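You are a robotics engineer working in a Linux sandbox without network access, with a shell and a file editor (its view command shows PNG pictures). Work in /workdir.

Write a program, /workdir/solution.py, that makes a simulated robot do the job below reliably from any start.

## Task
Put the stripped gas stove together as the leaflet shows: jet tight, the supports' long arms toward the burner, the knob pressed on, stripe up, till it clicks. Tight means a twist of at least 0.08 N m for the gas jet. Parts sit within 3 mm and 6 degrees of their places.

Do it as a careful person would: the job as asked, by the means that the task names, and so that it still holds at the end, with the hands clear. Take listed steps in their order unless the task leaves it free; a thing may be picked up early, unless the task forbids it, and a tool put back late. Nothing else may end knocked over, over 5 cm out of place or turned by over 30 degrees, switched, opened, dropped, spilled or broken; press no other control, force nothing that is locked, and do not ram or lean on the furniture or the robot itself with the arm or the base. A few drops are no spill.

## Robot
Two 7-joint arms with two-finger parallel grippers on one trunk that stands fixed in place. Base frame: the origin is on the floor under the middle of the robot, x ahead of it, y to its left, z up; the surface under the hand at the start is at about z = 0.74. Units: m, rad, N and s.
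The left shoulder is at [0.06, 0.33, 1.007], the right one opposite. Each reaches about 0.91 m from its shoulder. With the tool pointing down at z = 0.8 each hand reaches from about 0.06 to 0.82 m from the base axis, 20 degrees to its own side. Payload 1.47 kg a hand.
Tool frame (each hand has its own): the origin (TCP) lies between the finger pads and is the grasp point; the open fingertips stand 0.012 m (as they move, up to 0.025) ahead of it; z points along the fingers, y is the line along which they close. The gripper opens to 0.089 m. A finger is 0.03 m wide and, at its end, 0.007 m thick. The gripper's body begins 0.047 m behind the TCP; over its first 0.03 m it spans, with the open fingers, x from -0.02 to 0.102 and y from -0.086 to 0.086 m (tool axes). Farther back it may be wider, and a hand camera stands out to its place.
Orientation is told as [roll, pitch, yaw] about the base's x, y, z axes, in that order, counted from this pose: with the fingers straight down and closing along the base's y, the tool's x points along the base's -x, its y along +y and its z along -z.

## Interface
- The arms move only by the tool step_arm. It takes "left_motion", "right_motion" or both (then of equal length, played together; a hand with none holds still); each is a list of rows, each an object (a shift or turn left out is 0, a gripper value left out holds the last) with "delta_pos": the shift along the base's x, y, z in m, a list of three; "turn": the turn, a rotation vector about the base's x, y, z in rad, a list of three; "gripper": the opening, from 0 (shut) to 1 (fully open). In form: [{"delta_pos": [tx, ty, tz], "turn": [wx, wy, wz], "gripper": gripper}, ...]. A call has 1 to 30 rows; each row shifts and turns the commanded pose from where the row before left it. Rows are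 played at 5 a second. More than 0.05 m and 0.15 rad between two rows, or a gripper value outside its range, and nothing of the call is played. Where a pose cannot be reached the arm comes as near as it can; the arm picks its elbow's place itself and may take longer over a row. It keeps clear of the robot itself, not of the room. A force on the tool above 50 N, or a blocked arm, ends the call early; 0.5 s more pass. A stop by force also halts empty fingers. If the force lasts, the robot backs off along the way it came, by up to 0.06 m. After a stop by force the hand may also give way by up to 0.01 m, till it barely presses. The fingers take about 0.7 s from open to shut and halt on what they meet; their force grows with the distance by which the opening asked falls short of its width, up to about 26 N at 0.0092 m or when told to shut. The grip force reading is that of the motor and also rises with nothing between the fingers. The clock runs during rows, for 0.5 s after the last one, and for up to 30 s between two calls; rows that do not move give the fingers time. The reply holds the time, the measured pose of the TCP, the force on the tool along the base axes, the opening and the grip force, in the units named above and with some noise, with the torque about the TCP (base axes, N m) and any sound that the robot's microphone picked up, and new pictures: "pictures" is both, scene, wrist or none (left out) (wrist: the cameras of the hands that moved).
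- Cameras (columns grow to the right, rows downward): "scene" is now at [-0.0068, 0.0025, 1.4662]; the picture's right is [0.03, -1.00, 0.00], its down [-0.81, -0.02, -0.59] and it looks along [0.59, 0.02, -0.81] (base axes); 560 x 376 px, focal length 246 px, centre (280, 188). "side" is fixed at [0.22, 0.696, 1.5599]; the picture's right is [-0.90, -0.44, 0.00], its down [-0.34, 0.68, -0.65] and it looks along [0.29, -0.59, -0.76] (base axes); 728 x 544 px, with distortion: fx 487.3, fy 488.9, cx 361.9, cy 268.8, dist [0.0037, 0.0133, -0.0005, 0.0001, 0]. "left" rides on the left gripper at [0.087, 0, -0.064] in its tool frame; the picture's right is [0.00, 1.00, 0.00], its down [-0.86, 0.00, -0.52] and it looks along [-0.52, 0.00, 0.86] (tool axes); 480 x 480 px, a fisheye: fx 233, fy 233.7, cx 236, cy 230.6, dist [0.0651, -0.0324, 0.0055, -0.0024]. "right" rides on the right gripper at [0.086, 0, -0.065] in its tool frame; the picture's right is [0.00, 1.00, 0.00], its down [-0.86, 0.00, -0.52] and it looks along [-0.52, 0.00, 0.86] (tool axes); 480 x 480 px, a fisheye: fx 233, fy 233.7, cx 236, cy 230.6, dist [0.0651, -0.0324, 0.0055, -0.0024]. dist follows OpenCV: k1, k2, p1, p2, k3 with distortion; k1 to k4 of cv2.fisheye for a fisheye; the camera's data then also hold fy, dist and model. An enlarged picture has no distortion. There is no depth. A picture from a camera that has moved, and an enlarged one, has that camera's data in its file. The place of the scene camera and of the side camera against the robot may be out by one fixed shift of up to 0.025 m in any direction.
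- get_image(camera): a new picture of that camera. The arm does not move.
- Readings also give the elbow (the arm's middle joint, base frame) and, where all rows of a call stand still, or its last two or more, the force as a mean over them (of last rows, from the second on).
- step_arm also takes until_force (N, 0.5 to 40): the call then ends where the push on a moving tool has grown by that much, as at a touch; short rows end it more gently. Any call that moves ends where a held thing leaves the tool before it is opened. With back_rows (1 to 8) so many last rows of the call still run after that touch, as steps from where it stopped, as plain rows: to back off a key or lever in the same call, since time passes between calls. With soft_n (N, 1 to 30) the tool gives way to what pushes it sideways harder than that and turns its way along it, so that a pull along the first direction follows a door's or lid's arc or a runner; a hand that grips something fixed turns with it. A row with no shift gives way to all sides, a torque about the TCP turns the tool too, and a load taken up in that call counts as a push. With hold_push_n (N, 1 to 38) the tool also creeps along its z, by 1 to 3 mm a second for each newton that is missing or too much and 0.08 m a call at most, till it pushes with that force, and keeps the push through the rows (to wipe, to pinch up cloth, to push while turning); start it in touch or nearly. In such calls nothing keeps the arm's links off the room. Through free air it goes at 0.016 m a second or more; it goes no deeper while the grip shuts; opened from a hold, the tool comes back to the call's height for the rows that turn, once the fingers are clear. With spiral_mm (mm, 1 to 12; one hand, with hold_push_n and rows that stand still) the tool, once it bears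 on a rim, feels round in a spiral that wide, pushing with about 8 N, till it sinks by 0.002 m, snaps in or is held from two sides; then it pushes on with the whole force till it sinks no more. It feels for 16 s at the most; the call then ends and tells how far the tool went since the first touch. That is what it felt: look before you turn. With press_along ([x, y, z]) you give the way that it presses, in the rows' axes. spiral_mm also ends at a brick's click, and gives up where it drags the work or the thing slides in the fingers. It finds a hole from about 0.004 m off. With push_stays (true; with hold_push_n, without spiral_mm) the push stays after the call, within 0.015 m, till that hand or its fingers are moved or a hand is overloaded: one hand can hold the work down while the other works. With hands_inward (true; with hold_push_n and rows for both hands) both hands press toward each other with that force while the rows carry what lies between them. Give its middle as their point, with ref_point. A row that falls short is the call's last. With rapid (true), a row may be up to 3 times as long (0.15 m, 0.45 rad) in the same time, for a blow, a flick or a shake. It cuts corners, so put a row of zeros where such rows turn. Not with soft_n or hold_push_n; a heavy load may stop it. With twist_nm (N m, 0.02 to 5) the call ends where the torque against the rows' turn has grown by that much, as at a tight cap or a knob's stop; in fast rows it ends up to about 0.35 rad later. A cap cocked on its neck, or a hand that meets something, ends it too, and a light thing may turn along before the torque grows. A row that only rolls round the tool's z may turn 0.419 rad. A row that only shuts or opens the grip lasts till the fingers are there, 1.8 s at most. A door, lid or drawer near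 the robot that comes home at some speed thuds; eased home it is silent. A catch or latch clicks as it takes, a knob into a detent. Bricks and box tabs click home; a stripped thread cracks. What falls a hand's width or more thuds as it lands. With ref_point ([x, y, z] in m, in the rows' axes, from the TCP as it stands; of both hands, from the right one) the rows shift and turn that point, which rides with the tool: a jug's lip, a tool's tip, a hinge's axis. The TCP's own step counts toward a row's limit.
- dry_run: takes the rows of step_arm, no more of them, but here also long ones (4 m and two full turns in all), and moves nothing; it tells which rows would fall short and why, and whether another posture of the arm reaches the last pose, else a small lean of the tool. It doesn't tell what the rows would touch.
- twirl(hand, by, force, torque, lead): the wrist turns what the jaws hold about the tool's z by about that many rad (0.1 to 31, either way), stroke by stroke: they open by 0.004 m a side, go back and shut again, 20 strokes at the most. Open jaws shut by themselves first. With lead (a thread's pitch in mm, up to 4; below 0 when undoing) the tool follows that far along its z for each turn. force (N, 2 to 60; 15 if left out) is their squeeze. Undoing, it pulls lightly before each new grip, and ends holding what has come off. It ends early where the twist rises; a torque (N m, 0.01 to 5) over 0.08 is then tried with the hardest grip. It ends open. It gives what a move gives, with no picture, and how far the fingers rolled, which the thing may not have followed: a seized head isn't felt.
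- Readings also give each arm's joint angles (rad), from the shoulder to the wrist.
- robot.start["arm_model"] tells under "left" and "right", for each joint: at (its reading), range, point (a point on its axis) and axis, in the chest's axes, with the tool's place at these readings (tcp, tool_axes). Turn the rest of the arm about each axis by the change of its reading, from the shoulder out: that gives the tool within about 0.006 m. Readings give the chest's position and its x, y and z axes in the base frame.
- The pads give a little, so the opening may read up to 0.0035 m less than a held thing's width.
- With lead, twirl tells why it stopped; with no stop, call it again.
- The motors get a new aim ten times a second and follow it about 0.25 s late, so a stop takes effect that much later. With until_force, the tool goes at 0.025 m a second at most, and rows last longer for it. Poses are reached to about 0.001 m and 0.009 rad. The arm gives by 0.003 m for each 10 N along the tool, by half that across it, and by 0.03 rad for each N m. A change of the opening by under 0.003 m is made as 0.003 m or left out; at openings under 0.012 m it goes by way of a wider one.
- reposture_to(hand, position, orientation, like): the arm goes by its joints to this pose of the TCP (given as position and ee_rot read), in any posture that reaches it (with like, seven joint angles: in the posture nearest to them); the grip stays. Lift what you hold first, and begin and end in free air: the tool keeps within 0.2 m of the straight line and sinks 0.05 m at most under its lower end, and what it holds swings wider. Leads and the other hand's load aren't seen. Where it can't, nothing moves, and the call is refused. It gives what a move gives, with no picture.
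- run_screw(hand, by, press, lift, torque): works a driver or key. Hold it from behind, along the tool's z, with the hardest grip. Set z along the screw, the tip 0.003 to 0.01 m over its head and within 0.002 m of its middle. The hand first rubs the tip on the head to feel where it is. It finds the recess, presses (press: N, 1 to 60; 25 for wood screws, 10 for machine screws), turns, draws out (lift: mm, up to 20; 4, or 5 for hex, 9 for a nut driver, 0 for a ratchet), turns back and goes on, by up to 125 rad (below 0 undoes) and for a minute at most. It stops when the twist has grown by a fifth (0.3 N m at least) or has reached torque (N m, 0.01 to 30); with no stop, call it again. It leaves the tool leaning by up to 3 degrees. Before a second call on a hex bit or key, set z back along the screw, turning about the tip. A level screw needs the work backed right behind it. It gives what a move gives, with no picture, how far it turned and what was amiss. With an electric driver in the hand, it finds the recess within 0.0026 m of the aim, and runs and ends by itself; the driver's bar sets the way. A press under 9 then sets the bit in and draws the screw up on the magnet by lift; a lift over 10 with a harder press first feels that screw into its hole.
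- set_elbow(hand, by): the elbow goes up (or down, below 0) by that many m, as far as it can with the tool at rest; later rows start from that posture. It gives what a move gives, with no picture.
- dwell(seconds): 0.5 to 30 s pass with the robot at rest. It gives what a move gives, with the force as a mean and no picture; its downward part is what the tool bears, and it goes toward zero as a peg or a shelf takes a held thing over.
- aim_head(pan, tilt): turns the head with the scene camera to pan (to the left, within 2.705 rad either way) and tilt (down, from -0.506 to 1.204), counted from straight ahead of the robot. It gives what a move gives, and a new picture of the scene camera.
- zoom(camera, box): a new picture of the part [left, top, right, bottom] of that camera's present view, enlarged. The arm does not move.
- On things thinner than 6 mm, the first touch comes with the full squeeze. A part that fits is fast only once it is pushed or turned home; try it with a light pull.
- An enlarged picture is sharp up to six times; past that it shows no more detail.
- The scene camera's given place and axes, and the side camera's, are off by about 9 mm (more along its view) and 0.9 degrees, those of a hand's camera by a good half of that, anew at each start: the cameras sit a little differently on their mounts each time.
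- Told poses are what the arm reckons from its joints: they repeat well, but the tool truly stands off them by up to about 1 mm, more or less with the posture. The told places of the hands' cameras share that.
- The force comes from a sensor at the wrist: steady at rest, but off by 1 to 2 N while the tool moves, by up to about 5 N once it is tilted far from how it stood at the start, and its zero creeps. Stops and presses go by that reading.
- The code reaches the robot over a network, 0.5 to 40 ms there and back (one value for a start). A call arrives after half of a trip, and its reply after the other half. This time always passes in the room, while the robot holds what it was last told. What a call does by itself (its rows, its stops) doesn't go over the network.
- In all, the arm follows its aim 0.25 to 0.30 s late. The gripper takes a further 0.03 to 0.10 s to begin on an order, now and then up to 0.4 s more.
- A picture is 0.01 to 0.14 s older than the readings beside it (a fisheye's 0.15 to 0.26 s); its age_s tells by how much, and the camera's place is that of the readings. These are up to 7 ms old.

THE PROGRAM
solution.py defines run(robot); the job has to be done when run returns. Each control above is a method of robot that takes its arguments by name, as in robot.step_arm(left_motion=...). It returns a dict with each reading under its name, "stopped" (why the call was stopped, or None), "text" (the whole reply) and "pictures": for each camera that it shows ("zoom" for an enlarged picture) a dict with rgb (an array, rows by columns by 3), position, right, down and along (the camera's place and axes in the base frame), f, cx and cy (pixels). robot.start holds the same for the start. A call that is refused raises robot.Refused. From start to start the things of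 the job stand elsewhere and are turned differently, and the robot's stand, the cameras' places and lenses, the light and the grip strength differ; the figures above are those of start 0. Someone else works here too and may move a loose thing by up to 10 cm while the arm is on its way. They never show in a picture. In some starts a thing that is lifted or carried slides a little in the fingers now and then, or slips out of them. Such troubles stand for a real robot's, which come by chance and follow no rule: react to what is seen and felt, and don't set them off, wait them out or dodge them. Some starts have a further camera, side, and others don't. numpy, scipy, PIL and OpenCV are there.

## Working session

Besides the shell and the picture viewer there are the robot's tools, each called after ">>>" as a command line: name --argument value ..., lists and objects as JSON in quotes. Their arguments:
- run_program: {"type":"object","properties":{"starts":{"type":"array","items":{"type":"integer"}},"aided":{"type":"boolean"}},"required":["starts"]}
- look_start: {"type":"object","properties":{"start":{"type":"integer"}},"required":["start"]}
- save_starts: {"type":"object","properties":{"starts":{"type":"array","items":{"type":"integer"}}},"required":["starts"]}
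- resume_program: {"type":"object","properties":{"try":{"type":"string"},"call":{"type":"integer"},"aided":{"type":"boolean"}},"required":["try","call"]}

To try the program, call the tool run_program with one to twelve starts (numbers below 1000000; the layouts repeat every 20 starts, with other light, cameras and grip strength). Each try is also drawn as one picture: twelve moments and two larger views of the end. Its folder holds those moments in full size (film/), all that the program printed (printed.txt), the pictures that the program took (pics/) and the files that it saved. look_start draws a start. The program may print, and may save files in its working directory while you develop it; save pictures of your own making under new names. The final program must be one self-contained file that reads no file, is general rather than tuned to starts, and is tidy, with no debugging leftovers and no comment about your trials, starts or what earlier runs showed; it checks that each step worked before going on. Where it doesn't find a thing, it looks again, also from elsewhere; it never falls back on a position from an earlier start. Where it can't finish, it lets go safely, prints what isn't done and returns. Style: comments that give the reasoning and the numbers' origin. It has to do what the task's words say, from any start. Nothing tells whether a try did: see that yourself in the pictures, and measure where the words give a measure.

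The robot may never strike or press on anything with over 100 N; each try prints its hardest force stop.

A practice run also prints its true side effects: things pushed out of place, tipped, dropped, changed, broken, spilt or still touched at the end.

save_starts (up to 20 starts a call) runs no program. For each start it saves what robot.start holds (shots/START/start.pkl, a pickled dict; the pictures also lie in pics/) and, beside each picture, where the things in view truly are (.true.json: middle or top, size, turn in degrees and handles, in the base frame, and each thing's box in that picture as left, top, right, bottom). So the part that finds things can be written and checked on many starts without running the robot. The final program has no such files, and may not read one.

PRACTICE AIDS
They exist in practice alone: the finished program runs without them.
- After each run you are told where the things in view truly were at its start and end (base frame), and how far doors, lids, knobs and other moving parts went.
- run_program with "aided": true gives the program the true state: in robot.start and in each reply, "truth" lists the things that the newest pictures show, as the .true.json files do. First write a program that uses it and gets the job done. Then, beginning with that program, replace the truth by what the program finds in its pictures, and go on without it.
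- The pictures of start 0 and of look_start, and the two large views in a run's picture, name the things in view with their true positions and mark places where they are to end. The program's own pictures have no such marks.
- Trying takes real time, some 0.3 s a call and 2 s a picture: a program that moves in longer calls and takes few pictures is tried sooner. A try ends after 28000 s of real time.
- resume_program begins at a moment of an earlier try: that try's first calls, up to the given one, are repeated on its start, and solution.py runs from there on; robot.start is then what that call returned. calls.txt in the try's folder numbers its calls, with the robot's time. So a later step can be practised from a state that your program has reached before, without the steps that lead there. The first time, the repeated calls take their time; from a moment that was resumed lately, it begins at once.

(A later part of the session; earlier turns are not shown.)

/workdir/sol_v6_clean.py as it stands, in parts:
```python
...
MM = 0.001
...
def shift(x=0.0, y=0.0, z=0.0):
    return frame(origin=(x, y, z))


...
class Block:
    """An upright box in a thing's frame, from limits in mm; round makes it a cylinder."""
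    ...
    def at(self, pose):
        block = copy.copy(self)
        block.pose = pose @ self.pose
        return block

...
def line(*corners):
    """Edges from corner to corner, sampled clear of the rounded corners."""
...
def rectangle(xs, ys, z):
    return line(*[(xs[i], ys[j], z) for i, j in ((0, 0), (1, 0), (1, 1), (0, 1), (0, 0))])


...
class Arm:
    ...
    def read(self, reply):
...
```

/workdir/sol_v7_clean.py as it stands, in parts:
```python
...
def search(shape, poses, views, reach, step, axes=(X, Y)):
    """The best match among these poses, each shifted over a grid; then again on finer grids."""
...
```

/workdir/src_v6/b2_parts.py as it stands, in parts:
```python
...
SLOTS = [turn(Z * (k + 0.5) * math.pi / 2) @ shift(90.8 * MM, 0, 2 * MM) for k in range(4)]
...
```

```bash
cd /workdir; for r in 408 415; do grep -n -B26 -A30 "doesn't sit" runs/043_start$r/log.txt | grep -v "reposture\|relax\|STOPPED\|step_arm" | awk '!/     now/ || /support/' | cut -c1-190; echo ------; done
```

```text
484-[697 1040] travel right [421.7 225.8 917.9] q [ 1.11  0.75 -0.2   1.12  0.14  1.28  1.71] err 0.3
485-[699 1042] travel right [421.6 225.8 917.9] q [ 1.11  0.75 -0.2   1.12  0.14  1.28  1.71] err 0.2
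486-[703 1045] travel right [382.6 187.4 917.9] q [ 1.21  0.53 -0.26  1.49  0.14  1.15  1.71] err 0.4
487-[704 1045]  fit 086_SUPPORT 0.78 (422.0 226.7 796.5 | -0.0 -0.1 135.0) d [ 0.44 -0.8   0.89] T [0.427, 0.221, 0.823] y135.0 t0 z0.796
488-[704 1045]  fit 087_SUPPORT 0.80 (422.1 227.6 796.5 | 0.4 -1.4 135.0) d [0.09 0.86 0.02] T [0.427, 0.221, 0.823] y135.0 t0 z0.796
489-[704 1045]   vantage drip pan [0. 0. 0.]
490-[707 1052] travel right [538.9 214.6 916.9] q [ 0.84  0.86  0.02  0.97 -0.03  1.14  0.09] err 0.4
491-[709 1052]  fit 088_PAN 0.96 (485.8 162.3 793.3 | 0.1 0.0 -90.1) d [-0.02 -0.05 -0.27] T [0.486, 0.161, 0.807] y-90.0 t0 z0.793
492-[711 1054] travel right [538.9 214.6 916.9] q [ 0.84  0.86  0.02  0.97 -0.03  1.14  0.09] err 0.4
493-[713 1056] travel right [538.9 214.6 916.9] q [ 0.84  0.86  0.02  0.97 -0.03  1.14  0.09] err 0.2
494-[717 1059] travel right [577.9 175.2 916.4] q [ 0.76  0.85  0.02  0.99 -0.02  1.13 -0.01] err 0.5
495-[718 1059]  fit 089_SUPPORT 0.71 (550.0 227.0 795.6 | 0.0 -0.1 44.7) d [-0.05  0.02  0.16] T [0.546, 0.221, 0.823] y45.0 t0 z0.796
496-[718 1059]  fit 090_SUPPORT 0.78 (550.9 227.1 795.9 | -0.3 -0.9 44.5) d [0.89 0.09 0.28] T [0.546, 0.221, 0.823] y45.0 t0 z0.796
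497-[718 1059]   vantage drip pan [ 40.   0. 100.]
498-[721 1063] travel right [ 461.7   97.9 1017.6] q [ 0.79  0.39  0.04  1.38 -0.02  1.37  0.04] err 0.3
499-[723 1063]  fit 091_PAN 0.83 (486.1 162.3 793.1 | 0.1 0.0 -90.1) d [-0.17 -0.44 -0.17] T [0.486, 0.161, 0.807] y-90.0 t0 z0.793
500-[726 1067] travel right [421.1  98.  917.7] q [ 0.81  0.34  0.07  1.74 -0.03  1.06  0.11] err 0.3
501-[728 1069] travel right [421.1  98.  917.7] q [ 0.81  0.34  0.07  1.74 -0.03  1.06  0.11] err 0.2
502-[732 1072] travel right [383.1 137.2 917.2] q [ 0.88  0.37  0.1   1.71 -0.04  1.06  0.21] err 0.8
503-[733 1072]  fit 092_SUPPORT 0.61 (422.0 98.0 796.3 | 0.1 0.0 -135.1) d [0.27 0.44 1.29] T [0.427, 0.103, 0.823] y-135.0 t0 z0.796
504-[733 1072]  fit 093_SUPPORT 0.45 (422.1 99.1 793.5 | 0.1 0.0 -135.0) d [ 0.35  0.23 -0.04] T [0.427, 0.103, 0.823] y-135.0 t0 z0.796
505-[733 1072]  fit 094_SUPPORT 0.74 (422.0 98.4 797.0 | 0.1 0.0 -135.4) d [0.3  0.21 0.46] T [0.427, 0.103, 0.823] y-135.0 t0 z0.796
506-[733 1072]  fit 095_SUPPORT 0.70 (421.9 98.8 797.3 | 0.0 0.4 -135.4) d [-0.1   0.35  0.27] T [0.427, 0.103, 0.823] y-135.0 t0 z0.796
507-[733 1072]   vantage drip pan [ 40.   0. 100.]
508-[736 1076] travel right [ 422.1  137.  1017.1] q [ 0.84  0.41  0.09  1.37 -0.04  1.37  0.15] err 0.7
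509-[738 1076]  fit 096_PAN 0.94 (486.0 162.7 792.8 | 0.1 0.0 -90.0) d [ 0.37  0.44 -0.3 ] T [0.486, 0.161, 0.807] y-90.0 t0 z0.793
510:[738 1076] !!! TROUBLE Lost("the support doesn't sit in its place") [('left', array([ 299.6,  500.4, 1079.9]), 0.0), ('right', array([ 422.1,  137. , 1017.1]), 0.0196)]
520-[745 1082]      now pan support[0.427, 0.221, 0.823] y135.0 t0 z[0.796, 0.851]
521-[745 1082]      now pan support[0.427, 0.103, 0.823] y-135.0 t0 z[0.796, 0.851]
522-[745 1082]      now pan support[0.546, 0.102, 0.823] y-45.0 t0 z[0.796, 0.851]
523-[745 1082]      now pan support[0.546, 0.221, 0.823] y45.0 t0 z[0.796, 0.851]
531-[749 1091] travel right [ 300.  -449.7 1079.7] q [-0.74 -1.14  0.    2.68  0.36  1.22 -0.8 ] err 0.4
534-[753 1098] travel left [ 385.8  162.7 1080.4] q [ 0.6  -0.74  0.03  2.51 -0.34  0.96  0.76] err 0.4
535-[755 1098]  fit 097_PAN 0.91 (485.7 161.3 793.0 | 0.1 0.0 -89.9) d [-0.25 -0.24  0.15] T [0.486, 0.161, 0.807] y-90.0 t0 z0.793
536-[758 1102] travel left [ 267.   231.8 1079.4] q [ 0.67 -1.31  0.07  2.72 -0.27  1.32  0.71] err 0.8
539-[763 1108] travel left [ 266.8  -27.5 1080.2] q [ 1.24 -0.38  0.05  2.2  -0.52  1.21  1.45] err 0.5
------
235-[349 581]   vantage drip pan [ 40. -40.   0.]
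236-[352 593] travel right [417.5 235.6 882.2] q [ 1.15  0.78 -0.31  1.21  0.42  1.19  1.59] err 0.2
237-[354 593]  fit 050_PAN 0.93 (436.6 211.1 793.0 | 0.0 -0.0 -90.4) d [ 0.03  0.85 -0.12] T [0.437, 0.211, 0.807] y-90.0 t0 z0.793
238-[355 595]   grip 17.8 -> 17.5 F [ 0.3  0.2 -0.2]
239-[358 603] travel right [ 451.4 -167.5  869.1] q [ 0.75  0.04 -0.29  2.28 -0.17  0.91 -0.94] err 0.4
240-[362 606] travel right [ 506.4 -170.6  869.3] q [ 0.7   0.2  -0.31  2.09 -0.12  0.94 -1.04] err 0.3
241-[363 606]  fit 051_SUPPORT 0.89 (504.8 -187.1 747.9 | 0.0 -0.0 -93.7) d [ 0.03 -0.08 -0.  ] T [0.506, -0.181, 0.775] y-93.0 t0 z0.748
242-[365 610]   press False (6, 0.004) short [ 0.27 -0.2   0.35] F [0.  0.6 0.3]
243-[367 611]  fit 052_SUPPORT 0.86 (504.9 -186.8 748.2 | 0.0 -0.0 -93.4) d [0.16 0.31 0.29] T [0.506, -0.181, 0.775] y-93.0 t0 z0.748
244-[368 612]   grip -6.2 -> 3.8 F [0.  0.2 0.3]
245-[370 615]   press False (15, 0.004) short [ 0.54 -0.4  -0.07] F [-0.1  0.2 -0.2]
246-[373 624] travel right [376.4 272.3 883.1] q [ 1.25  0.82 -0.36  1.14  0.46  1.21  1.63] err 1.0
249-[377 635]   press True (4,) short [1.07 0.17 5.69] F [0.  0.8 0.6]
250-[377 635]   seated support (-0.7 -0.7 0.7 | 0.2 0.1 0.0)
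251-[378 636]   grip 17.8 -> 17.8 F [0.  0.4 0.2]
252-[382 640] travel right [384.4 264.5 917.6] q [ 1.22  0.79 -0.35  1.08  0.43  1.29  1.64] err 0.2
255-[387 644] travel right [345.4 225.6 917.5] q [1.03 0.53 0.01 1.47 0.18 1.1  1.76] err 0.4
256-[388 644]  fit 053_SUPPORT 0.75 (373.5 275.9 796.2 | -0.0 -0.0 134.7) d [ 0.09 -0.52  1.2 ] T [0.379, 0.271, 0.823] y135.0 t0 z0.796
257-[388 644]  fit 054_SUPPORT 0.82 (374.1 274.5 797.1 | -0.8 0.6 134.3) d [ 0.61 -1.36  0.91] T [0.379, 0.271, 0.823] y135.0 t0 z0.796
258-[388 644]   vantage drip pan [ 40. -40.   0.]
259-[391 648] travel right [384.5 185.5 917.2] q [ 0.96  0.49 -0.01  1.54  0.19  1.09  1.66] err 0.8
260-[393 648]  fit 055_PAN 0.92 (436.8 211.4 792.8 | 0.1 -0.0 -90.4) d [ 0.18  0.28 -0.23] T [0.437, 0.211, 0.807] y-90.0 t0 z0.793
261:[393 648] !!! TROUBLE Lost("the support doesn't sit in its place") [('left', array([ 300.1,  499.7, 1080.1]), 0.0703), ('right', array([384.5, 185.5, 917.2]), 0.0178)]
271-[400 653]      now pan support[0.379, 0.271, 0.823] y135.0 t0 z[0.796, 0.851]
272-[400 653]      now pan support[0.546, -0.183, 0.775] y-94.0 t0 z[0.748, 0.803]
273-[400 653]      now pan support[0.586, -0.186, 0.775] y-94.0 t0 z[0.748, 0.803]
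274-[400 653]      now pan support[0.625, -0.188, 0.775] y-94.0 t0 z[0.748, 0.803]
282-[404 663] travel right [ 299.8 -449.9 1079.9] q [-0.74 -1.13 -0.    2.67  0.36  1.23 -0.8 ] err 0.2
285-[408 670] travel left [ 336.6  211.8 1080.1] q [ 0.61 -1.02 -0.01  2.64 -0.33  1.1   0.69] err 0.5
286-[410 670]  fit 056_PAN 0.90 (440.5 211.4 793.9 | 0.1 -0.1 -90.4) d [-0.22 -0.03  1.13] T [0.437, 0.211, 0.807] y-90.0 t0 z0.793
289-[414 677] travel left [ 218.7  400.4 1080.4] q [-1.05 -1.5  -0.02  2.71  0.43  1.64 -0.96] err 0.6
------
```

```bash
cd /workdir; export OMP_NUM_THREADS=1; grep -n "SLOTS" src/*.py | cut -c1-200; grep -n -A14 "^SUPPORT" src/b2_parts.py | cut -c1-160; python3 - <<'EOF'
import re,glob,numpy as np,collections
np.set_printoptions(precision=2,suppress=True,linewidth=200)
R=collections.defaultdict(list);S=collections.defaultdict(list)
for f in sorted(glob.glob('runs/03[59]_*/log.txt')+glob.glob('runs/043_*/log.txt')):
    for l in open(f):
        m=re.search(r'(result|seated) ([a-z ]+) \(([^|]*)\|([^)]*)\)',l)
        if m: (R if m[1]=='result' else S)[m[2]].append([float(x) for x in (m[3]+m[4]).split()][:5])
for D,n in((R,'result'),(S,'seated')):
    for k,v in D.items():
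        v=np.array(v); print(n,k,len(v),'mean',v.mean(0),'sd',v.std(0),'max',np.abs(v).max(0))
EOF
```

```text
src/b2_parts.py:88:SLOTS = [turn(Z * (k + 0.5) * math.pi / 2) @ shift(90.8 * MM, 0, 2 * MM) for k in range(4)]
src/b2_parts.py:94:           ring(8.4, 0.6, x=41)] + [placed(slot, SLOT_EDGES) for slot in SLOTS], PAN_WALLS + [cylinder(25.6, (0, 13))],
src/b2_parts.py:99:    + [Block((-17, 17), (-7, 7), (0, 13.5)).at(slot) for slot in SLOTS], guises=4)
src/b2_parts.py:131:RACK_SLOTS = [shift(0, y * MM, TRAY) for y in (-60, -20, 20, 60)]
src/b2_parts.py:134:          + [placed(slot, line((-x, side * y, z), (x, side * y, z))) for slot in RACK_SLOTS for side in (-1, 1)
src/b2_parts.py:139:    + [Block((-20, 20), (3 * side, 10 * side), (0, 13)).at(slot) for slot in RACK_SLOTS for side in (-1, 1)], ways=2)
src/f_job.py:48:        for slot in RACK_SLOTS:  # which way round each support stands in it
src/f_job.py:113:        seats = sorted((Seat(self.pan, slot, 13, sure=9) for slot in SLOTS),
120:SUPPORT_PROFILE = ((-12.8, 0), (-12.8, 34.1), (-45.9, 43.2), (-45.9, 48.6), (25.3, 48.6), (28.2, 54.6),
121-                   (31.8, 54.6), (31.8, 41), (12.8, 34.1), (12.8, 0), (-12.8, 0))
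122:SUPPORT = Kind(
123-    Shape([line(*[(x, y, z) for x, z in SUPPORT_PROFILE]) for y in (-1.9, 1.9)]
124-          + [line((x, -1.9, z), (x, 1.9, z)) for x, z in SUPPORT_PROFILE[2:8]],
125-          [Block((-45.9, 31.8), (-1.9, 1.9), (43.2, 48.6)), Block((-12.8, 12.8), (-1.9, 1.9), (0, 45)),
126-           Block((-29, 24), (-1.9, 1.9), (38.6, 45)), Block((28.2, 31.8), (-1.9, 1.9), (41, 54.6))],
127-          spots={"black": [(0, 0, 8), (-6, 0, 20), (6, 0, 20), (0, 0, 32),
128-                           (-20, 0, 43), (0, 0, 43), (20, 0, 43), (-36, 0, 45)]}),
129-    [Block((-46, 32), (-2, 2), (38, 49)), Block((-13, 13), (-2, 2), (0, 40)), Block((26, 32), (-2, 2), (48, 55))],
130-    TRAY, guises=2, twin=turn(Z * math.pi))
131-RACK_SLOTS = [shift(0, y * MM, TRAY) for y in (-60, -20, 20, 60)]
132-RACK = Kind(
133-    Shape([rectangle((-35, 35), (-77.6, 77.6), 7.2)]  # its base; then each slot's cheeks and its support's top
134-          + [placed(slot, line((-x, side * y, z), (x, side * y, z))) for slot in RACK_SLOTS for side in (-1, 1)
135-             for x, y, z in ((20, 10.5, 13.4), (25, 1.9, 48.6))],
136-          spots={"brown": circle(5, 12, 3) + mirrored((27, 0, 8), (27, 40, 8), (27, 72, 8), (0, 40, 8), (0, 73, 8)),
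result jet 20 mean [ 0.   -0.83  1.81 -0.01 -0.09] sd [0.45 0.68 0.52 0.22 0.44] max [0.9 1.9 2.9 0.4 1. ]
result igniter 20 mean [0.12 0.08 0.12 0.   0.  ] sd [0.4  0.31 0.42 0.   0.  ] max [0.9 0.6 1.3 0.  0. ]
result drip pan 20 mean [-0.1   0.45  0.47  0.01 -0.02] sd [0.29 0.4  0.23 0.03 0.05] max [0.9 1.4 0.8 0.1 0.1]
result cup 20 mean [ 0.15  0.16 -0.16  0.    0.  ] sd [0.5  0.4  0.37 0.   0.  ] max [1.5 0.7 0.8 0.  0. ]
result crown 20 mean [-0.05 -0.13  0.17  0.    0.  ] sd [0.37 0.34 0.44 0.   0.  ] max [1.  0.6 0.9 0.  0. ]
result cap 20 mean [0.   0.24 0.14 0.   0.  ] sd [0.45 0.28 0.32 0.   0.  ] max [1.  1.  0.9 0.  0. ]
result support 86 mean [0.1  0.03 0.42 0.   0.  ] sd [0.51 0.39 0.32 0.   0.  ] max [1.6 0.9 1.  0.  0. ]
result cover 20 mean [-0.07  0.31  0.21  0.    0.  ] sd [0.31 0.36 0.35 0.   0.  ] max [0.6 0.9 1.  0.  0. ]
result knob 20 mean [ 0.41 -0.07  0.32 -0.02 -0.07] sd [0.76 0.99 0.49 0.17 0.15] max [1.9 2.2 1.3 0.4 0.3]
seated jet 20 mean [-0.01 -0.11  4.05  0.06  0.06] sd [0.2  0.28 0.54 0.16 0.16] max [0.3 0.6 5.2 0.4 0.3]
seated igniter 20 mean [ 0.06  0.2  -0.    0.05 -0.01] sd [0.35 0.32 0.43 0.17 0.18] max [0.8 0.7 1.  0.4 0.3]
seated drip pan 20 mean [-0.18  0.16  0.51 -0.02  0.02] sd [0.2  0.29 0.29 0.09 0.15] max [0.6 0.6 0.9 0.2 0.3]
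seated cup 20 mean [-0.03  0.16  0.43 -0.02 -0.12] sd [0.36 0.32 2.44 0.16 0.11] max [ 0.9  0.8 10.9  0.3  0.4]
seated crown 20 mean [ 0.06 -0.17  0.31 -0.01  0.03] sd [0.27 0.22 0.68 0.16 0.13] max [0.7 0.6 1.4 0.3 0.3]
seated cap 20 mean [ 0.04  0.3   0.27 -0.03 -0.09] sd [0.3  0.27 0.71 0.1  0.19] max [0.6 0.8 2.5 0.3 0.4]
seated support 87 mean [-0.05 -0.05  1.1  -0.   -0.01] sd [0.4  0.33 1.24 0.15 0.14] max [2.  1.  9.8 0.3 0.3]
seated cover 20 mean [-0.03  0.24  0.28 -0.03  0.02] sd [0.3  0.34 0.4  0.19 0.17] max [0.6 0.8 1.2 0.3 0.3]
seated knob 20 mean [ 0.17 -1.53  0.01 -0.12 -0.06] sd [0.5  1.04 0.46 0.12 0.17] max [1.3 3.5 1.1 0.4 0.5]
```

```bash
cd /workdir; sed -n 84,100p src/b2_parts.py | cut -c1-170
```

```text
          [cylinder(6, (20, 55)), cylinder(0.8, (58, 61.5)), cylinder(0.8, (61.5, 65))],  # its body and its wire
          spots={"white": [(0, 0, z) for z in (26, 33, 40, 47, 54)], "brown": circle(11, 8, 6)}),
    [cylinder(6, (0, 65))], TRAY, ways=0, twin=upside_down(29))

SLOTS = [turn(Z * (k + 0.5) * math.pi / 2) @ shift(90.8 * MM, 0, 2 * MM) for k in range(4)]
SLOT_EDGES = np.vstack([rectangle((-16.7, 16.7), (-6.6, 6.6), 13.3),
                        line((-13, -3.7, 13.3), (13, -3.7, 13.3)), line((-13, 3.7, 13.3), (13, 3.7, 13.3))])
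PAN_WALLS = [Block((-110, 110), (98.5, 110), (22, 27)).at(turn(Z * k * math.pi / 2)) for k in range(4)]
PAN = Kind(
    Shape([rectangle((-110, 110), (-110, 110), 27), ring(25.6, 15.6), ring(20, 15.6), ring(18, 13.5),
           ring(8.4, 0.6, x=41)] + [placed(slot, SLOT_EDGES) for slot in SLOTS], PAN_WALLS + [cylinder(25.6, (0, 13))],
          spots={"black": circle(60, 2, 8)
                 + mirrored((103, 0, 27), (0, 103, 27), (103, 103, 27), (103, 50, 27), (50, 103, 27)),
                 "bench": [(41 + x, y, 0) for x, y, _ in circle(3, 0, 4)] + mirrored((122, 60, 27), (60, 122, 27))}),
    PAN_WALLS + [Block((-95, 95), (-95, 95), (0, 2)), cylinder(25.6, (0, 15.6))]
    + [Block((-17, 17), (-7, 7), (0, 13.5)).at(slot) for slot in SLOTS], guises=4)
```

```bash
cd /workdir; export OMP_NUM_THREADS=1; python3 - <<'EOF'
p='src/b2_parts.py'; s=open(p).read()
s=s.replace("shift(90.8 * MM, 0, 2 * MM) for k","shift(90.8 * MM, 0, 2.7 * MM) for k")
s=s.replace('''rectangle((-16.7, 16.7), (-6.6, 6.6), 13.3),
                        line((-13, -3.7, 13.3), (13, -3.7, 13.3)), line((-13, 3.7, 13.3), (13, 3.7, 13.3))])''','''rectangle((-16.7, 16.7), (-6.6, 6.6), 12.6),
                        line((-13, -3.7, 12.6), (13, -3.7, 12.6)), line((-13, 3.7, 12.6), (13, 3.7, 12.6))])''')
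s=s.replace("Block((-17, 17), (-7, 7), (0, 13.5)).at(slot) for slot in SLOTS","Block((-17, 17), (-7, 7), (-0.7, 12.8)).at(slot) for slot in SLOTS")
open(p,'w').write(s)
EOF
diff src/b2_parts.py src_v6/b2_parts.py; dev/mk.sh src/f_job.py; python3 dev/lint.py solution.py; cp solution.py sol_v8_clean.py; diff sol_v6_clean.py solution.py | grep -c '^[<>]'; sed -n 1,40p solution.py; grep -n "open(\|pickle\|truth" solution.py
```

```text
88,90c88,90
< SLOTS = [turn(Z * (k + 0.5) * math.pi / 2) @ shift(90.8 * MM, 0, 2.7 * MM) for k in range(4)]
< SLOT_EDGES = np.vstack([rectangle((-16.7, 16.7), (-6.6, 6.6), 12.6),
<                         line((-13, -3.7, 12.6), (13, -3.7, 12.6)), line((-13, 3.7, 12.6), (13, 3.7, 12.6))])
---
> SLOTS = [turn(Z * (k + 0.5) * math.pi / 2) @ shift(90.8 * MM, 0, 2 * MM) for k in range(4)]
> SLOT_EDGES = np.vstack([rectangle((-16.7, 16.7), (-6.6, 6.6), 13.3),
>                         line((-13, -3.7, 13.3), (13, -3.7, 13.3)), line((-13, 3.7, 13.3), (13, 3.7, 13.3))])
99c99
<     + [Block((-17, 17), (-7, 7), (-0.7, 12.8)).at(slot) for slot in SLOTS], guises=4)
---
>     + [Block((-17, 17), (-7, 7), (0, 13.5)).at(slot) for slot in SLOTS], guises=4)
undefined set()
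long []
36
"""Put the stripped gas stove together, in the leaflet's order: jet, igniter, drip pan,
cup, crown, cap, four pan supports, cover, knob.

Only the hand cameras are used. Each is first calibrated on its own fingers. A thing is found
by its colours and then measured by fitting a wire model to the edges in enlarged pictures,
which is good to about half a millimetre from close by. Grasps and paths are chosen with the
robot's own arm model, clear of all known things. Parts are seated by touch and checked by eye;
the jet is checked by its torque, the knob by its click and a light pull. A part that slips or
is moved is looked for and taken anew, from hand to hand if it has fallen over.

Units are m, rad and N, unless a comment says mm.
"""

import collections
import contextlib
import copy
import itertools
import math
import operator
from functools import cached_property

import cv2
import numpy as np
from scipy.spatial.transform import Rotation

MM = 0.001
X, Y, Z = np.eye(3)


# ---------------------------------------------------------------------------
# Frames: a pose is a 4 x 4 matrix, in metres.
# ---------------------------------------------------------------------------

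def frame(rotation=None, origin=(0, 0, 0)):
    pose = np.eye(4)
    if rotation is not None:
        pose[:3, :3] = rotation
    pose[:3, 3] = origin
    return pose
```

>>> run_program --starts '[500,501,502,503,504,505,506,507,508,509]'

```text
start 500: the program ran to its end; ended at 1047 s after 686 calls; force stops 0; side effects: none; picture: runs/044_start500/film.png
truly, at the start (base frame, m): stripped gas stove middle [0.498, 0.086, 0.779], turned -174.0 degrees; spark igniter middle [0.364, 0.331, 0.78], turned -95.0 degrees; drip pan middle [0.605, 0.433, 0.754], turned -88.0 degrees; burner cup middle [0.735, -0.249, 0.766], turned 24.0 degrees; burner crown middle [0.375, 0.466, 0.756], turned -95.0 degrees; burner cap middle [0.566, -0.394, 0.748], turned -78.0 degrees; canister bay cover middle [0.543, -0.129, 0.753], turned -90.0 degrees; pan support middle [0.463, -0.253, 0.775], turned -82.0 degrees; pan support middle [0.503, -0.248, 0.775], turned -82.0 degrees; pan support middle [0.542, -0.242, 0.775], turned -82.0 degrees; pan support middle [0.582, -0.237, 0.775], turned -82.0 degrees; gas jet middle [0.368, 0.381, 0.757], turned -95.0 degrees; gas knob middle [0.387, -0.246, 0.768], turned -70.0 degrees; knob rest middle [0.393, -0.244, 0.746], turned -70.0 degrees; support rack middle [0.523, -0.252, 0.751], turned -82.0 degrees
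truly, at the end (base frame, m): stripped gas stove middle [0.498, 0.087, 0.779], turned -174.0 degrees; spark igniter middle [0.479, 0.079, 0.794], turned -104.0 degrees; drip pan middle [0.519, 0.083, 0.807], turned -174.0 degrees; burner cup middle [0.519, 0.083, 0.795], turned -15.0 degrees; burner crown middle [0.519, 0.083, 0.823], turned 164.0 degrees; burner cap middle [0.52, 0.084, 0.833], turned -74.0 degrees; canister bay cover middle [0.368, 0.068, 0.823], turned 6.0 degrees; pan support middle [0.454, 0.137, 0.823], turned 141.0 degrees; pan support middle [0.466, 0.018, 0.823], turned -130.0 degrees; pan support middle [0.584, 0.03, 0.823], turned -39.0 degrees; pan support middle [0.572, 0.148, 0.823], turned 51.0 degrees; gas jet middle [0.52, 0.083, 0.779], turned -43.0 degrees; gas knob middle [0.358, 0.215, 0.781], turned -174.0 degrees; burner parts board middle [0.37, 0.406, 0.753], turned -95.0 degrees; upper baking plate middle [0.42, -0.707, 0.766], turned -90.0 degrees; knob rest middle [0.393, -0.244, 0.746], turned -70.0 degrees
Looking again: the cup slipped from the fingers.
The stove is together.

start 501: the program ran to its end; ended at 1026 s after 682 calls; force stops 0; side effects: none; picture: runs/044_start501/film.png
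truly, at the start (base frame, m): stripped gas stove middle [0.481, 0.19, 0.779], turned -90.0 degrees; spark igniter middle [0.316, 0.452, 0.78], turned -87.0 degrees; drip pan middle [0.503, 0.507, 0.754], turned -90.0 degrees; burner cup middle [0.586, -0.317, 0.766], turned -8.0 degrees; burner crown middle [0.309, 0.587, 0.756], turned -87.0 degrees; burner cap middle [0.364, -0.251, 0.748], turned 148.0 degrees; canister bay cover middle [0.492, -0.045, 0.753], turned -90.0 degrees; pan support middle [0.561, -0.13, 0.775], turned -124.0 degrees; pan support middle [0.595, -0.153, 0.775], turned -124.0 degrees; pan support middle [0.628, -0.175, 0.775], turned -124.0 degrees; pan support middle [0.661, -0.197, 0.775], turned -124.0 degrees; gas jet middle [0.314, 0.502, 0.757], turned -87.0 degrees; gas knob middle [0.304, -0.147, 0.768], turned -87.0 degrees; knob rest middle [0.31, -0.146, 0.746], turned -87.0 degrees; leaflet middle [0.748, 0.236, 0.873], turned -93.0 degrees; support rack middle [0.607, -0.17, 0.751], turned -124.0 degrees
truly, at the end (base frame, m): stripped gas stove middle [0.479, 0.19, 0.779], turned -90.0 degrees; spark igniter middle [0.484, 0.17, 0.794], turned -115.0 degrees; drip pan middle [0.485, 0.212, 0.807], turned -90.0 degrees; burner cup middle [0.485, 0.212, 0.795], turned 54.0 degrees; burner crown middle [0.485, 0.212, 0.823], turned -143.0 degrees; burner cap middle [0.486, 0.211, 0.833], turned -169.0 degrees; canister bay cover middle [0.486, 0.059, 0.823], turned -90.0 degrees; pan support middle [0.426, 0.272, 0.823], turned 135.0 degrees; pan support middle [0.543, 0.153, 0.823], turned -46.0 degrees; pan support middle [0.425, 0.154, 0.823], turned -135.0 degrees; pan support middle [0.545, 0.271, 0.823], turned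 45.0 degrees; gas jet middle [0.485, 0.211, 0.779], turned -101.0 degrees; gas knob middle [0.337, 0.065, 0.781], turned -90.0 degrees; burner parts board middle [0.312, 0.527, 0.753], turned -87.0 degrees; upper baking plate middle [0.37, -0.607, 0.766], turned -90.0 degrees; heat cover middle [0.542, -0.45, 0.751], turned -90.0 degrees
The stove is together.

start 502: the program ran to its end; ended at 941 s after 617 calls; force stops 0; side effects: none; picture: runs/044_start502/film.png
truly, at the start (base frame, m): stripped gas stove middle [0.481, 0.19, 0.779], turned -90.0 degrees; spark igniter middle [0.328, 0.429, 0.78], turned -98.0 degrees; drip pan middle [0.614, 0.499, 0.754], turned 85.0 degrees; burner cup middle [0.622, -0.291, 0.766], turned -5.0 degrees; burner crown middle [0.348, 0.562, 0.756], turned -98.0 degrees; burner cap middle [0.284, 0.045, 0.748], turned -56.0 degrees; canister bay cover middle [0.515, -0.051, 0.753], turned -90.0 degrees; pan support middle [0.423, -0.149, 0.775], turned -93.0 degrees; pan support middle [0.463, -0.152, 0.775], turned -93.0 degrees; pan support middle [0.503, -0.154, 0.775], turned -93.0 degrees; pan support middle [0.543, -0.156, 0.775], turned -93.0 degrees; gas jet middle [0.335, 0.478, 0.757], turned -98.0 degrees; gas knob middle [0.307, -0.164, 0.768], turned -64.0 degrees; support rack middle [0.482, -0.16, 0.751], turned -93.0 degrees; knob rest middle [0.312, -0.162, 0.746], turned -64.0 degrees; heat cover middle [0.542, -0.45, 0.751], turned -90.0 degrees
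truly, at the end (base frame, m): stripped gas stove middle [0.479, 0.19, 0.779], turned -90.0 degrees; spark igniter middle [0.485, 0.17, 0.794], turned -144.0 degrees; drip pan middle [0.485, 0.212, 0.807], turned -90.0 degrees; burner cup middle [0.486, 0.211, 0.795], turned 35.0 degrees; burner crown middle [0.486, 0.211, 0.823], turned -144.0 degrees; burner cap middle [0.486, 0.211, 0.833], turned 20.0 degrees; canister bay cover middle [0.486, 0.058, 0.823], turned -90.0 degrees; pan support middle [0.544, 0.271, 0.823], turned 45.0 degrees; pan support middle [0.545, 0.153, 0.823], turned -44.0 degrees; pan support middle [0.427, 0.152, 0.823], turned -135.0 degrees; pan support middle [0.426, 0.271, 0.823], turned 135.0 degrees; gas jet middle [0.485, 0.211, 0.779], turned -112.0 degrees; gas knob middle [0.337, 0.065, 0.781], turned -90.0 degrees; burner parts board middle [0.339, 0.503, 0.753], turned -98.0 degrees; upper baking plate middle [0.37, -0.607, 0.766], turned -90.0 degrees; heat cover middle [0.542, -0.45, 0.751], turned -90.0 degrees
The stove is together.

start 503: the program ran to its end; ended at 990 s after 638 calls; force stops 0; side effects: none; picture: runs/044_start503/film.png
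truly, at the start (base frame, m): stripped gas stove middle [0.531, 0.14, 0.779], turned -90.0 degrees; spark igniter middle [0.388, 0.384, 0.78], turned -84.0 degrees; drip pan middle [0.59, 0.46, 0.754], turned -95.0 degrees; burner cup middle [0.699, -0.354, 0.766], turned -131.0 degrees; burner crown middle [0.373, 0.518, 0.756], turned -84.0 degrees; burner cap middle [0.436, -0.274, 0.748], turned 153.0 degrees; canister bay cover middle [0.586, -0.101, 0.753], turned 94.0 degrees; pan support middle [0.542, -0.223, 0.775], turned -90.0 degrees; pan support middle [0.582, -0.223, 0.775], turned -90.0 degrees; pan support middle [0.622, -0.223, 0.775], turned -90.0 degrees; pan support middle [0.662, -0.223, 0.775], turned -90.0 degrees; gas jet middle [0.382, 0.434, 0.757], turned -84.0 degrees; gas knob middle [0.387, -0.103, 0.768], turned -72.0 degrees; knob rest middle [0.392, -0.102, 0.746], turned -72.0 degrees; support rack middle [0.602, -0.23, 0.751], turned -90.0 degrees
truly, at the end (base frame, m): stripped gas stove middle [0.53, 0.14, 0.779], turned -90.0 degrees; spark igniter middle [0.536, 0.121, 0.794], turned -129.0 degrees; drip pan middle [0.536, 0.161, 0.807], turned -90.0 degrees; burner cup middle [0.536, 0.162, 0.795], turned -72.0 degrees; burner crown middle [0.536, 0.162, 0.823], turned -141.0 degrees; burner cap middle [0.537, 0.162, 0.833], turned -169.0 degrees; canister bay cover middle [0.537, 0.008, 0.823], turned 90.0 degrees; pan support middle [0.477, 0.221, 0.823], turned 135.0 degrees; pan support middle [0.477, 0.102, 0.823], turned -135.0 degrees; pan support middle [0.596, 0.221, 0.823], turned 45.0 degrees; pan support middle [0.595, 0.103, 0.823], turned -45.0 degrees; gas jet middle [0.536, 0.161, 0.779], turned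 -113.0 degrees; gas knob middle [0.388, 0.015, 0.781], turned -90.0 degrees; burner parts board middle [0.379, 0.458, 0.753], turned -84.0 degrees; upper baking plate middle [0.42, -0.657, 0.766], turned -90.0 degrees; heat cover middle [0.592, -0.5, 0.751], turned -90.0 degrees
The stove is together.

start 504: the program ran to its end; ended at 1123 s after 737 calls; force stops 0; side effects: none; picture: runs/044_start504/film.png
truly, at the start (base frame, m): stripped gas stove middle [0.581, 0.136, 0.779], turned -175.0 degrees; spark igniter middle [0.521, 0.363, 0.78], turned -94.0 degrees; drip pan middle [0.727, 0.45, 0.754], turned -109.0 degrees; burner cup middle [0.631, -0.351, 0.766], turned 173.0 degrees; burner crown middle [0.53, 0.498, 0.756], turned -94.0 degrees; burner cap middle [0.606, -0.257, 0.748], turned -37.0 degrees; canister bay cover middle [0.602, -0.088, 0.753], turned -90.0 degrees; pan support middle [0.735, -0.201, 0.775], turned -111.0 degrees; pan support middle [0.773, -0.215, 0.775], turned -111.0 degrees; pan support middle [0.81, -0.229, 0.775], turned -111.0 degrees; pan support middle [0.848, -0.243, 0.775], turned -111.0 degrees; gas jet middle [0.524, 0.413, 0.757], turned -94.0 degrees; gas knob middle [0.474, -0.197, 0.768], turned -72.0 degrees; knob rest middle [0.479, -0.195, 0.746], turned -72.0 degrees; upper baking plate middle [0.52, -0.657, 0.766], turned -90.0 degrees; heat cover middle [0.692, -0.5, 0.751], turned -90.0 degrees
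truly, at the end (base frame, m): stripped gas stove middle [0.582, 0.136, 0.779], turned -175.0 degrees; spark igniter middle [0.563, 0.128, 0.794], turned -119.0 degrees; drip pan middle [0.604, 0.133, 0.807], turned -175.0 degrees; burner cup middle [0.603, 0.132, 0.795], turned 178.0 degrees; burner crown middle [0.604, 0.132, 0.823], turned -77.0 degrees; burner cap middle [0.604, 0.132, 0.833], turned -36.0 degrees; canister bay cover middle [0.451, 0.12, 0.823], turned 5.0 degrees; pan support middle [0.54, 0.187, 0.823], turned 140.0 degrees; pan support middle [0.658, 0.197, 0.823], turned 50.0 degrees; pan support middle [0.55, 0.069, 0.823], turned -130.0 degrees; pan support middle [0.668, 0.079, 0.823], turned -40.0 degrees; gas jet middle [0.603, 0.132, 0.779], turned -44.0 degrees; gas knob middle [0.444, 0.267, 0.781], turned -175.0 degrees; burner parts board middle [0.526, 0.438, 0.753], turned -94.0 degrees; upper baking plate middle [0.52, -0.657, 0.766], turned -90.0 degrees
The stove is together.

start 505: the program ran to its end; ended at 2099 s after 1245 calls; force stops 0; side effects: none; picture: runs/044_start505/film.png
truly, at the start (base frame, m): stripped gas stove middle [0.481, 0.19, 0.779], turned -90.0 degrees; spark igniter middle [0.321, 0.421, 0.78], turned -88.0 degrees; drip pan middle [0.537, 0.508, 0.754], turned -10.0 degrees; burner cup middle [0.678, 0.066, 0.766], turned 93.0 degrees; burner crown middle [0.316, 0.556, 0.756], turned -88.0 degrees; burner cap middle [0.325, -0.023, 0.748], turned 88.0 degrees; canister bay cover middle [0.517, -0.048, 0.753], turned -94.0 degrees; pan support middle [0.566, -0.155, 0.775], turned -106.0 degrees; pan support middle [0.604, -0.166, 0.775], turned -106.0 degrees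; pan support middle [0.643, -0.178, 0.775], turned -106.0 degrees; pan support middle [0.681, -0.189, 0.775], turned -106.0 degrees; gas jet middle [0.319, 0.471, 0.757], turned -88.0 degrees; gas knob middle [0.438, -0.153, 0.768], turned -76.0 degrees; knob rest middle [0.443, -0.151, 0.746], turned -76.0 degrees; support rack middle [0.621, -0.179, 0.751], turned -106.0 degrees; heat cover middle [0.542, -0.45, 0.751], turned -90.0 degrees
truly, at the end (base frame, m): stripped gas stove middle [0.48, 0.189, 0.779], turned -90.0 degrees; spark igniter middle [0.487, 0.17, 0.794], turned -133.0 degrees; drip pan middle [0.487, 0.211, 0.807], turned -90.0 degrees; burner cup middle [0.486, 0.211, 0.795], turned 137.0 degrees; burner crown middle [0.486, 0.211, 0.823], turned -146.0 degrees; burner cap middle [0.486, 0.211, 0.833], turned 135.0 degrees; canister bay cover middle [0.487, 0.058, 0.823], turned -90.0 degrees; pan support middle [0.427, 0.27, 0.823], turned 135.0 degrees; pan support middle [0.428, 0.152, 0.823], turned -135.0 degrees; pan support middle [0.547, 0.27, 0.823], turned 45.0 degrees; pan support middle [0.546, 0.152, 0.823], turned -45.0 degrees; gas jet middle [0.486, 0.21, 0.779], turned 106.0 degrees; gas knob middle [0.338, 0.063, 0.781], turned -90.0 degrees; burner parts board middle [0.318, 0.496, 0.753], turned -88.0 degrees; upper baking plate middle [0.37, -0.607, 0.766], turned -90.0 degrees; heat cover middle [0.542, -0.45, 0.751], turned -90.0 degrees
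Looking again: the jet slipped from the fingers.
Looking again: the jet isn't as it was.
Looking again: no hand can bring the jet from there to its place.
Looking again: no hand can bring the jet from there to its place.
Looking again: no hand can bring the jet from there to its place.
Looking again: no hand can bring the jet from there to its place.
Looking again: no hand can bring the jet from there to its place.
Looking again: no hand can bring the jet from there to its place.
Looking again: no hand can bring the jet from there to its place.
Looking again: no hand can bring the jet from there to its place.
Looking again: no hand can bring the jet from there to its place.
The stove is together.

start 506: the program ran to its end; ended at 10730 s after 5033 calls; force stops 0; side effects: none; picture: runs/044_start506/film.png
truly, at the start (base frame, m): stripped gas stove middle [0.531, 0.24, 0.779], turned -90.0 degrees; spark igniter middle [0.363, 0.484, 0.78], turned -92.0 degrees; drip pan middle [0.579, 0.555, 0.754], turned -80.0 degrees; burner cup middle [0.735, -0.042, 0.766], turned 1.0 degrees; burner crown middle [0.368, 0.619, 0.756], turned -92.0 degrees; burner cap middle [0.452, -0.252, 0.748], turned 130.0 degrees; canister bay cover middle [0.542, 0.005, 0.753], turned -90.0 degrees; pan support middle [0.606, -0.165, 0.775], turned -83.0 degrees; pan support middle [0.646, -0.16, 0.775], turned -83.0 degrees; pan support middle [0.686, -0.156, 0.775], turned -83.0 degrees; pan support middle [0.726, -0.151, 0.775], turned -83.0 degrees; gas jet middle [0.365, 0.534, 0.757], turned -92.0 degrees; gas knob middle [0.416, -0.086, 0.768], turned -98.0 degrees; knob rest middle [0.421, -0.087, 0.746], turned -98.0 degrees; support rack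 middle [0.667, -0.165, 0.751], turned -83.0 degrees; heat cover middle [0.592, -0.4, 0.751], turned -90.0 degrees
truly, at the end (base frame, m): stripped gas stove middle [0.53, 0.24, 0.779], turned -90.0 degrees; spark igniter middle [0.536, 0.22, 0.794], turned -122.0 degrees; drip pan middle [0.538, 0.262, 0.807], turned -90.0 degrees; burner cup middle [0.536, 0.26, 0.795], turned -17.0 degrees; burner crown middle [0.537, 0.26, 0.823], turned -153.0 degrees; burner cap middle [0.537, 0.26, 0.833], turned 173.0 degrees; canister bay cover middle [0.537, 0.107, 0.823], turned -90.0 degrees; pan support middle [0.478, 0.321, 0.823], turned 135.0 degrees; pan support middle [0.597, 0.321, 0.823], turned 45.0 degrees; pan support middle [0.478, 0.203, 0.823], turned -135.0 degrees; pan support middle [0.597, 0.202, 0.823], turned -45.0 degrees; gas jet middle [0.536, 0.261, 0.779], turned -102.0 degrees; gas knob middle [0.072, 0.162, 0.066], turned 142.0 degrees; burner parts board middle [0.366, 0.559, 0.753], turned -92.0 degrees; upper baking plate middle [0.42, -0.557, 0.766], turned -90.0 degrees; heat cover middle [0.592, -0.4, 0.751], turned -90.0 degrees
Looking again: the cup has moved.
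Looking again: the support met no seat.
Looking again: the knob slipped from the fingers.
solution.py:465: RuntimeWarning: overflow encountered in square
  near = np.maximum(0, 1 - (view.edge_distance[bearing, pixels[..., 1], pixels[..., 0]] / reach) ** 2)
Looking again: no hand can bring the knob from there to its place.
Looking again: no hand can bring the knob from there to its place.
Looking again: no hand can bring the knob from there to its place.
Looking again: no hand can bring the knob from there to its place.
Looking again: no hand can bring the knob from there to its place.
Looking again: the knob isn't as it was.
Looking again: no hand can bring the knob from there to its place.
Looking again: no hand can bring the knob from there to its place.
Looking again: the knob isn't as it was.
Looking again: no hand can bring the knob from there to its place.
Looking again: the knob isn't as it was.
Stopped: the knob got lost again and again. Not done: knob, the last look.

start 507: the program ran to its end; ended at 1008 s after 665 calls; force stops 0; side effects: none; picture: runs/044_start507/film.png
truly, at the start (base frame, m): stripped gas stove middle [0.481, 0.19, 0.779], turned -90.0 degrees; spark igniter middle [0.334, 0.415, 0.78], turned -90.0 degrees; drip pan middle [0.527, 0.496, 0.754], turned -88.0 degrees; burner cup middle [0.353, -0.288, 0.766], turned 6.0 degrees; burner crown middle [0.334, 0.55, 0.756], turned -90.0 degrees; burner cap middle [0.454, -0.229, 0.748], turned -163.0 degrees; canister bay cover middle [0.699, -0.061, 0.753], turned -90.0 degrees; pan support middle [0.533, -0.192, 0.775], turned -86.0 degrees; pan support middle [0.573, -0.19, 0.775], turned -86.0 degrees; pan support middle [0.613, -0.187, 0.775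], turned -86.0 degrees; pan support middle [0.653, -0.184, 0.775], turned -86.0 degrees; gas jet middle [0.334, 0.465, 0.757], turned -90.0 degrees; gas knob middle [0.347, -0.158, 0.768], turned -108.0 degrees; knob rest middle [0.352, -0.16, 0.746], turned -108.0 degrees; leaflet middle [0.777, 0.235, 0.873], turned -94.0 degrees; support rack middle [0.594, -0.195, 0.751], turned -86.0 degrees
truly, at the end (base frame, m): stripped gas stove middle [0.48, 0.19, 0.779], turned -90.0 degrees; spark igniter middle [0.486, 0.17, 0.794], turned -135.0 degrees; drip pan middle [0.486, 0.211, 0.807], turned -90.0 degrees; burner cup middle [0.486, 0.211, 0.795], turned 52.0 degrees; burner crown middle [0.486, 0.211, 0.823], turned -137.0 degrees; burner cap middle [0.486, 0.212, 0.833], turned -82.0 degrees; canister bay cover middle [0.487, 0.058, 0.823], turned -90.0 degrees; pan support middle [0.426, 0.27, 0.823], turned 135.0 degrees; pan support middle [0.545, 0.27, 0.823], turned 45.0 degrees; pan support middle [0.426, 0.152, 0.823], turned -135.0 degrees; pan support middle [0.545, 0.152, 0.823], turned -45.0 degrees; gas jet middle [0.486, 0.211, 0.779], turned -90.0 degrees; gas knob middle [0.337, 0.065, 0.781], turned -90.0 degrees; burner parts board middle [0.334, 0.49, 0.753], turned -90.0 degrees; upper baking plate middle [0.37, -0.607, 0.766], turned -90.0 degrees; heat cover middle [0.542, -0.45, 0.751], turned -90.0 degrees
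Looking again: the cap has moved.
The stove is together.

start 508: the program ran to its end; ended at 1037 s after 673 calls; force stops 0; side effects: none; picture: runs/044_start508/film.png
truly, at the start (base frame, m): stripped gas stove middle [0.481, 0.14, 0.779], turned -90.0 degrees; spark igniter middle [0.333, 0.395, 0.78], turned -88.0 degrees; drip pan middle [0.551, 0.458, 0.754], turned -86.0 degrees; burner cup middle [0.497, -0.333, 0.766], turned -23.0 degrees; burner crown middle [0.329, 0.53, 0.756], turned -88.0 degrees; burner cap middle [0.378, -0.311, 0.748], turned 163.0 degrees; canister bay cover middle [0.521, -0.107, 0.753], turned -90.0 degrees; pan support middle [0.524, -0.204, 0.775], turned -99.0 degrees; pan support middle [0.564, -0.21, 0.775], turned -99.0 degrees; pan support middle [0.603, -0.217, 0.775], turned -99.0 degrees; pan support middle [0.643, -0.223, 0.775], turned -99.0 degrees; gas jet middle [0.331, 0.445, 0.757], turned -88.0 degrees; gas knob middle [0.309, -0.116, 0.768], turned -86.0 degrees; support rack middle [0.583, -0.22, 0.751], turned -99.0 degrees; heat cover middle [0.542, -0.5, 0.751], turned -90.0 degrees; knob rest middle [0.314, -0.116, 0.746], turned -86.0 degrees
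truly, at the end (base frame, m): stripped gas stove middle [0.48, 0.14, 0.779], turned -90.0 degrees; spark igniter middle [0.486, 0.12, 0.794], turned -103.0 degrees; drip pan middle [0.486, 0.161, 0.807], turned -90.0 degrees; burner cup middle [0.486, 0.161, 0.795], turned 24.0 degrees; burner crown middle [0.486, 0.161, 0.823], turned -137.0 degrees; burner cap middle [0.487, 0.162, 0.833], turned -144.0 degrees; canister bay cover middle [0.487, 0.008, 0.823], turned -90.0 degrees; pan support middle [0.427, 0.221, 0.823], turned 135.0 degrees; pan support middle [0.427, 0.102, 0.823], turned -135.0 degrees; pan support middle [0.546, 0.102, 0.823], turned -45.0 degrees; pan support middle [0.546, 0.221, 0.823], turned 45.0 degrees; gas jet middle [0.486, 0.161, 0.779], turned -104.0 degrees; gas knob middle [0.338, 0.014, 0.781], turned -90.0 degrees; burner parts board middle [0.331, 0.47, 0.753], turned -88.0 degrees; upper baking plate middle [0.37, -0.657, 0.766], turned -90.0 degrees; heat cover middle [0.542, -0.5, 0.751], turned -90.0 degrees
Looking again: the drip pan has moved.
The stove is together.

start 509: the program ran to its end; ended at 1073 s after 702 calls; force stops 0; side effects: none; picture: runs/044_start509/film.png
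truly, at the start (base frame, m): stripped gas stove middle [0.581, 0.19, 0.779], turned -90.0 degrees; spark igniter middle [0.418, 0.434, 0.78], turned -88.0 degrees; drip pan middle [0.624, 0.499, 0.754], turned 91.0 degrees; burner cup middle [0.422, -0.309, 0.766], turned -159.0 degrees; burner crown middle [0.412, 0.569, 0.756], turned -88.0 degrees; burner cap middle [0.479, -0.201, 0.748], turned 129.0 degrees; canister bay cover middle [0.658, -0.039, 0.753], turned -88.0 degrees; pan support middle [0.632, -0.163, 0.775], turned -98.0 degrees; pan support middle [0.671, -0.168, 0.775], turned -98.0 degrees; pan support middle [0.711, -0.174, 0.775], turned -98.0 degrees; pan support middle [0.751, -0.179, 0.775], turned -98.0 degrees; gas jet middle [0.416, 0.484, 0.757], turned -88.0 degrees; gas knob middle [0.42, -0.062, 0.768], turned -82.0 degrees; knob rest middle [0.426, -0.062, 0.746], turned -82.0 degrees; support rack middle [0.69, -0.178, 0.751], turned -98.0 degrees; heat cover middle [0.642, -0.45, 0.751], turned -90.0 degrees
truly, at the end (base frame, m): stripped gas stove middle [0.581, 0.19, 0.779], turned -90.0 degrees; spark igniter middle [0.587, 0.17, 0.794], turned -102.0 degrees; drip pan middle [0.587, 0.211, 0.807], turned -90.0 degrees; burner cup middle [0.587, 0.211, 0.795], turned -161.0 degrees; burner crown middle [0.587, 0.211, 0.823], turned -119.0 degrees; burner cap middle [0.586, 0.211, 0.833], turned 163.0 degrees; canister bay cover middle [0.587, 0.058, 0.823], turned -90.0 degrees; pan support middle [0.528, 0.27, 0.823], turned 135.0 degrees; pan support middle [0.647, 0.271, 0.823], turned 45.0 degrees; pan support middle [0.528, 0.152, 0.823], turned -135.0 degrees; pan support middle [0.646, 0.152, 0.823], turned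 -45.0 degrees; gas jet middle [0.587, 0.211, 0.779], turned -99.0 degrees; gas knob middle [0.438, 0.064, 0.781], turned -90.0 degrees; burner parts board middle [0.415, 0.509, 0.753], turned -88.0 degrees; upper baking plate middle [0.47, -0.607, 0.766], turned -90.0 degrees
The stove is together.
```

```bash
cd /workdir; ls runs/044_start506/film runs/044_start505/film; ls runs/044_start506/pics | wc -l; ls runs/044_start506/pics | sed -n '1,8p'; ls runs/044_start505/pics | wc -l
```

```text
runs/044_start505/film:
00_0s.png
01_46s.png
02_94s.png
03_161s.png
04_294s.png
05_476s.png
06_750s.png
07_937s.png
08_1158s.png
09_1451s.png
10_1787s.png
11_2099s.png

runs/044_start506/film:
00_0s.png
01_93s.png
02_372s.png
03_1009s.png
04_1627s.png
05_2505s.png
06_3601s.png
07_4447s.png
08_5484s.png
09_7094s.png
10_8736s.png
11_10730s.png
2036
000_left.json
000_left.png
000_right.json
000_right.png
000_scene.json
000_scene.png
000_side.json
000_side.png
466
```

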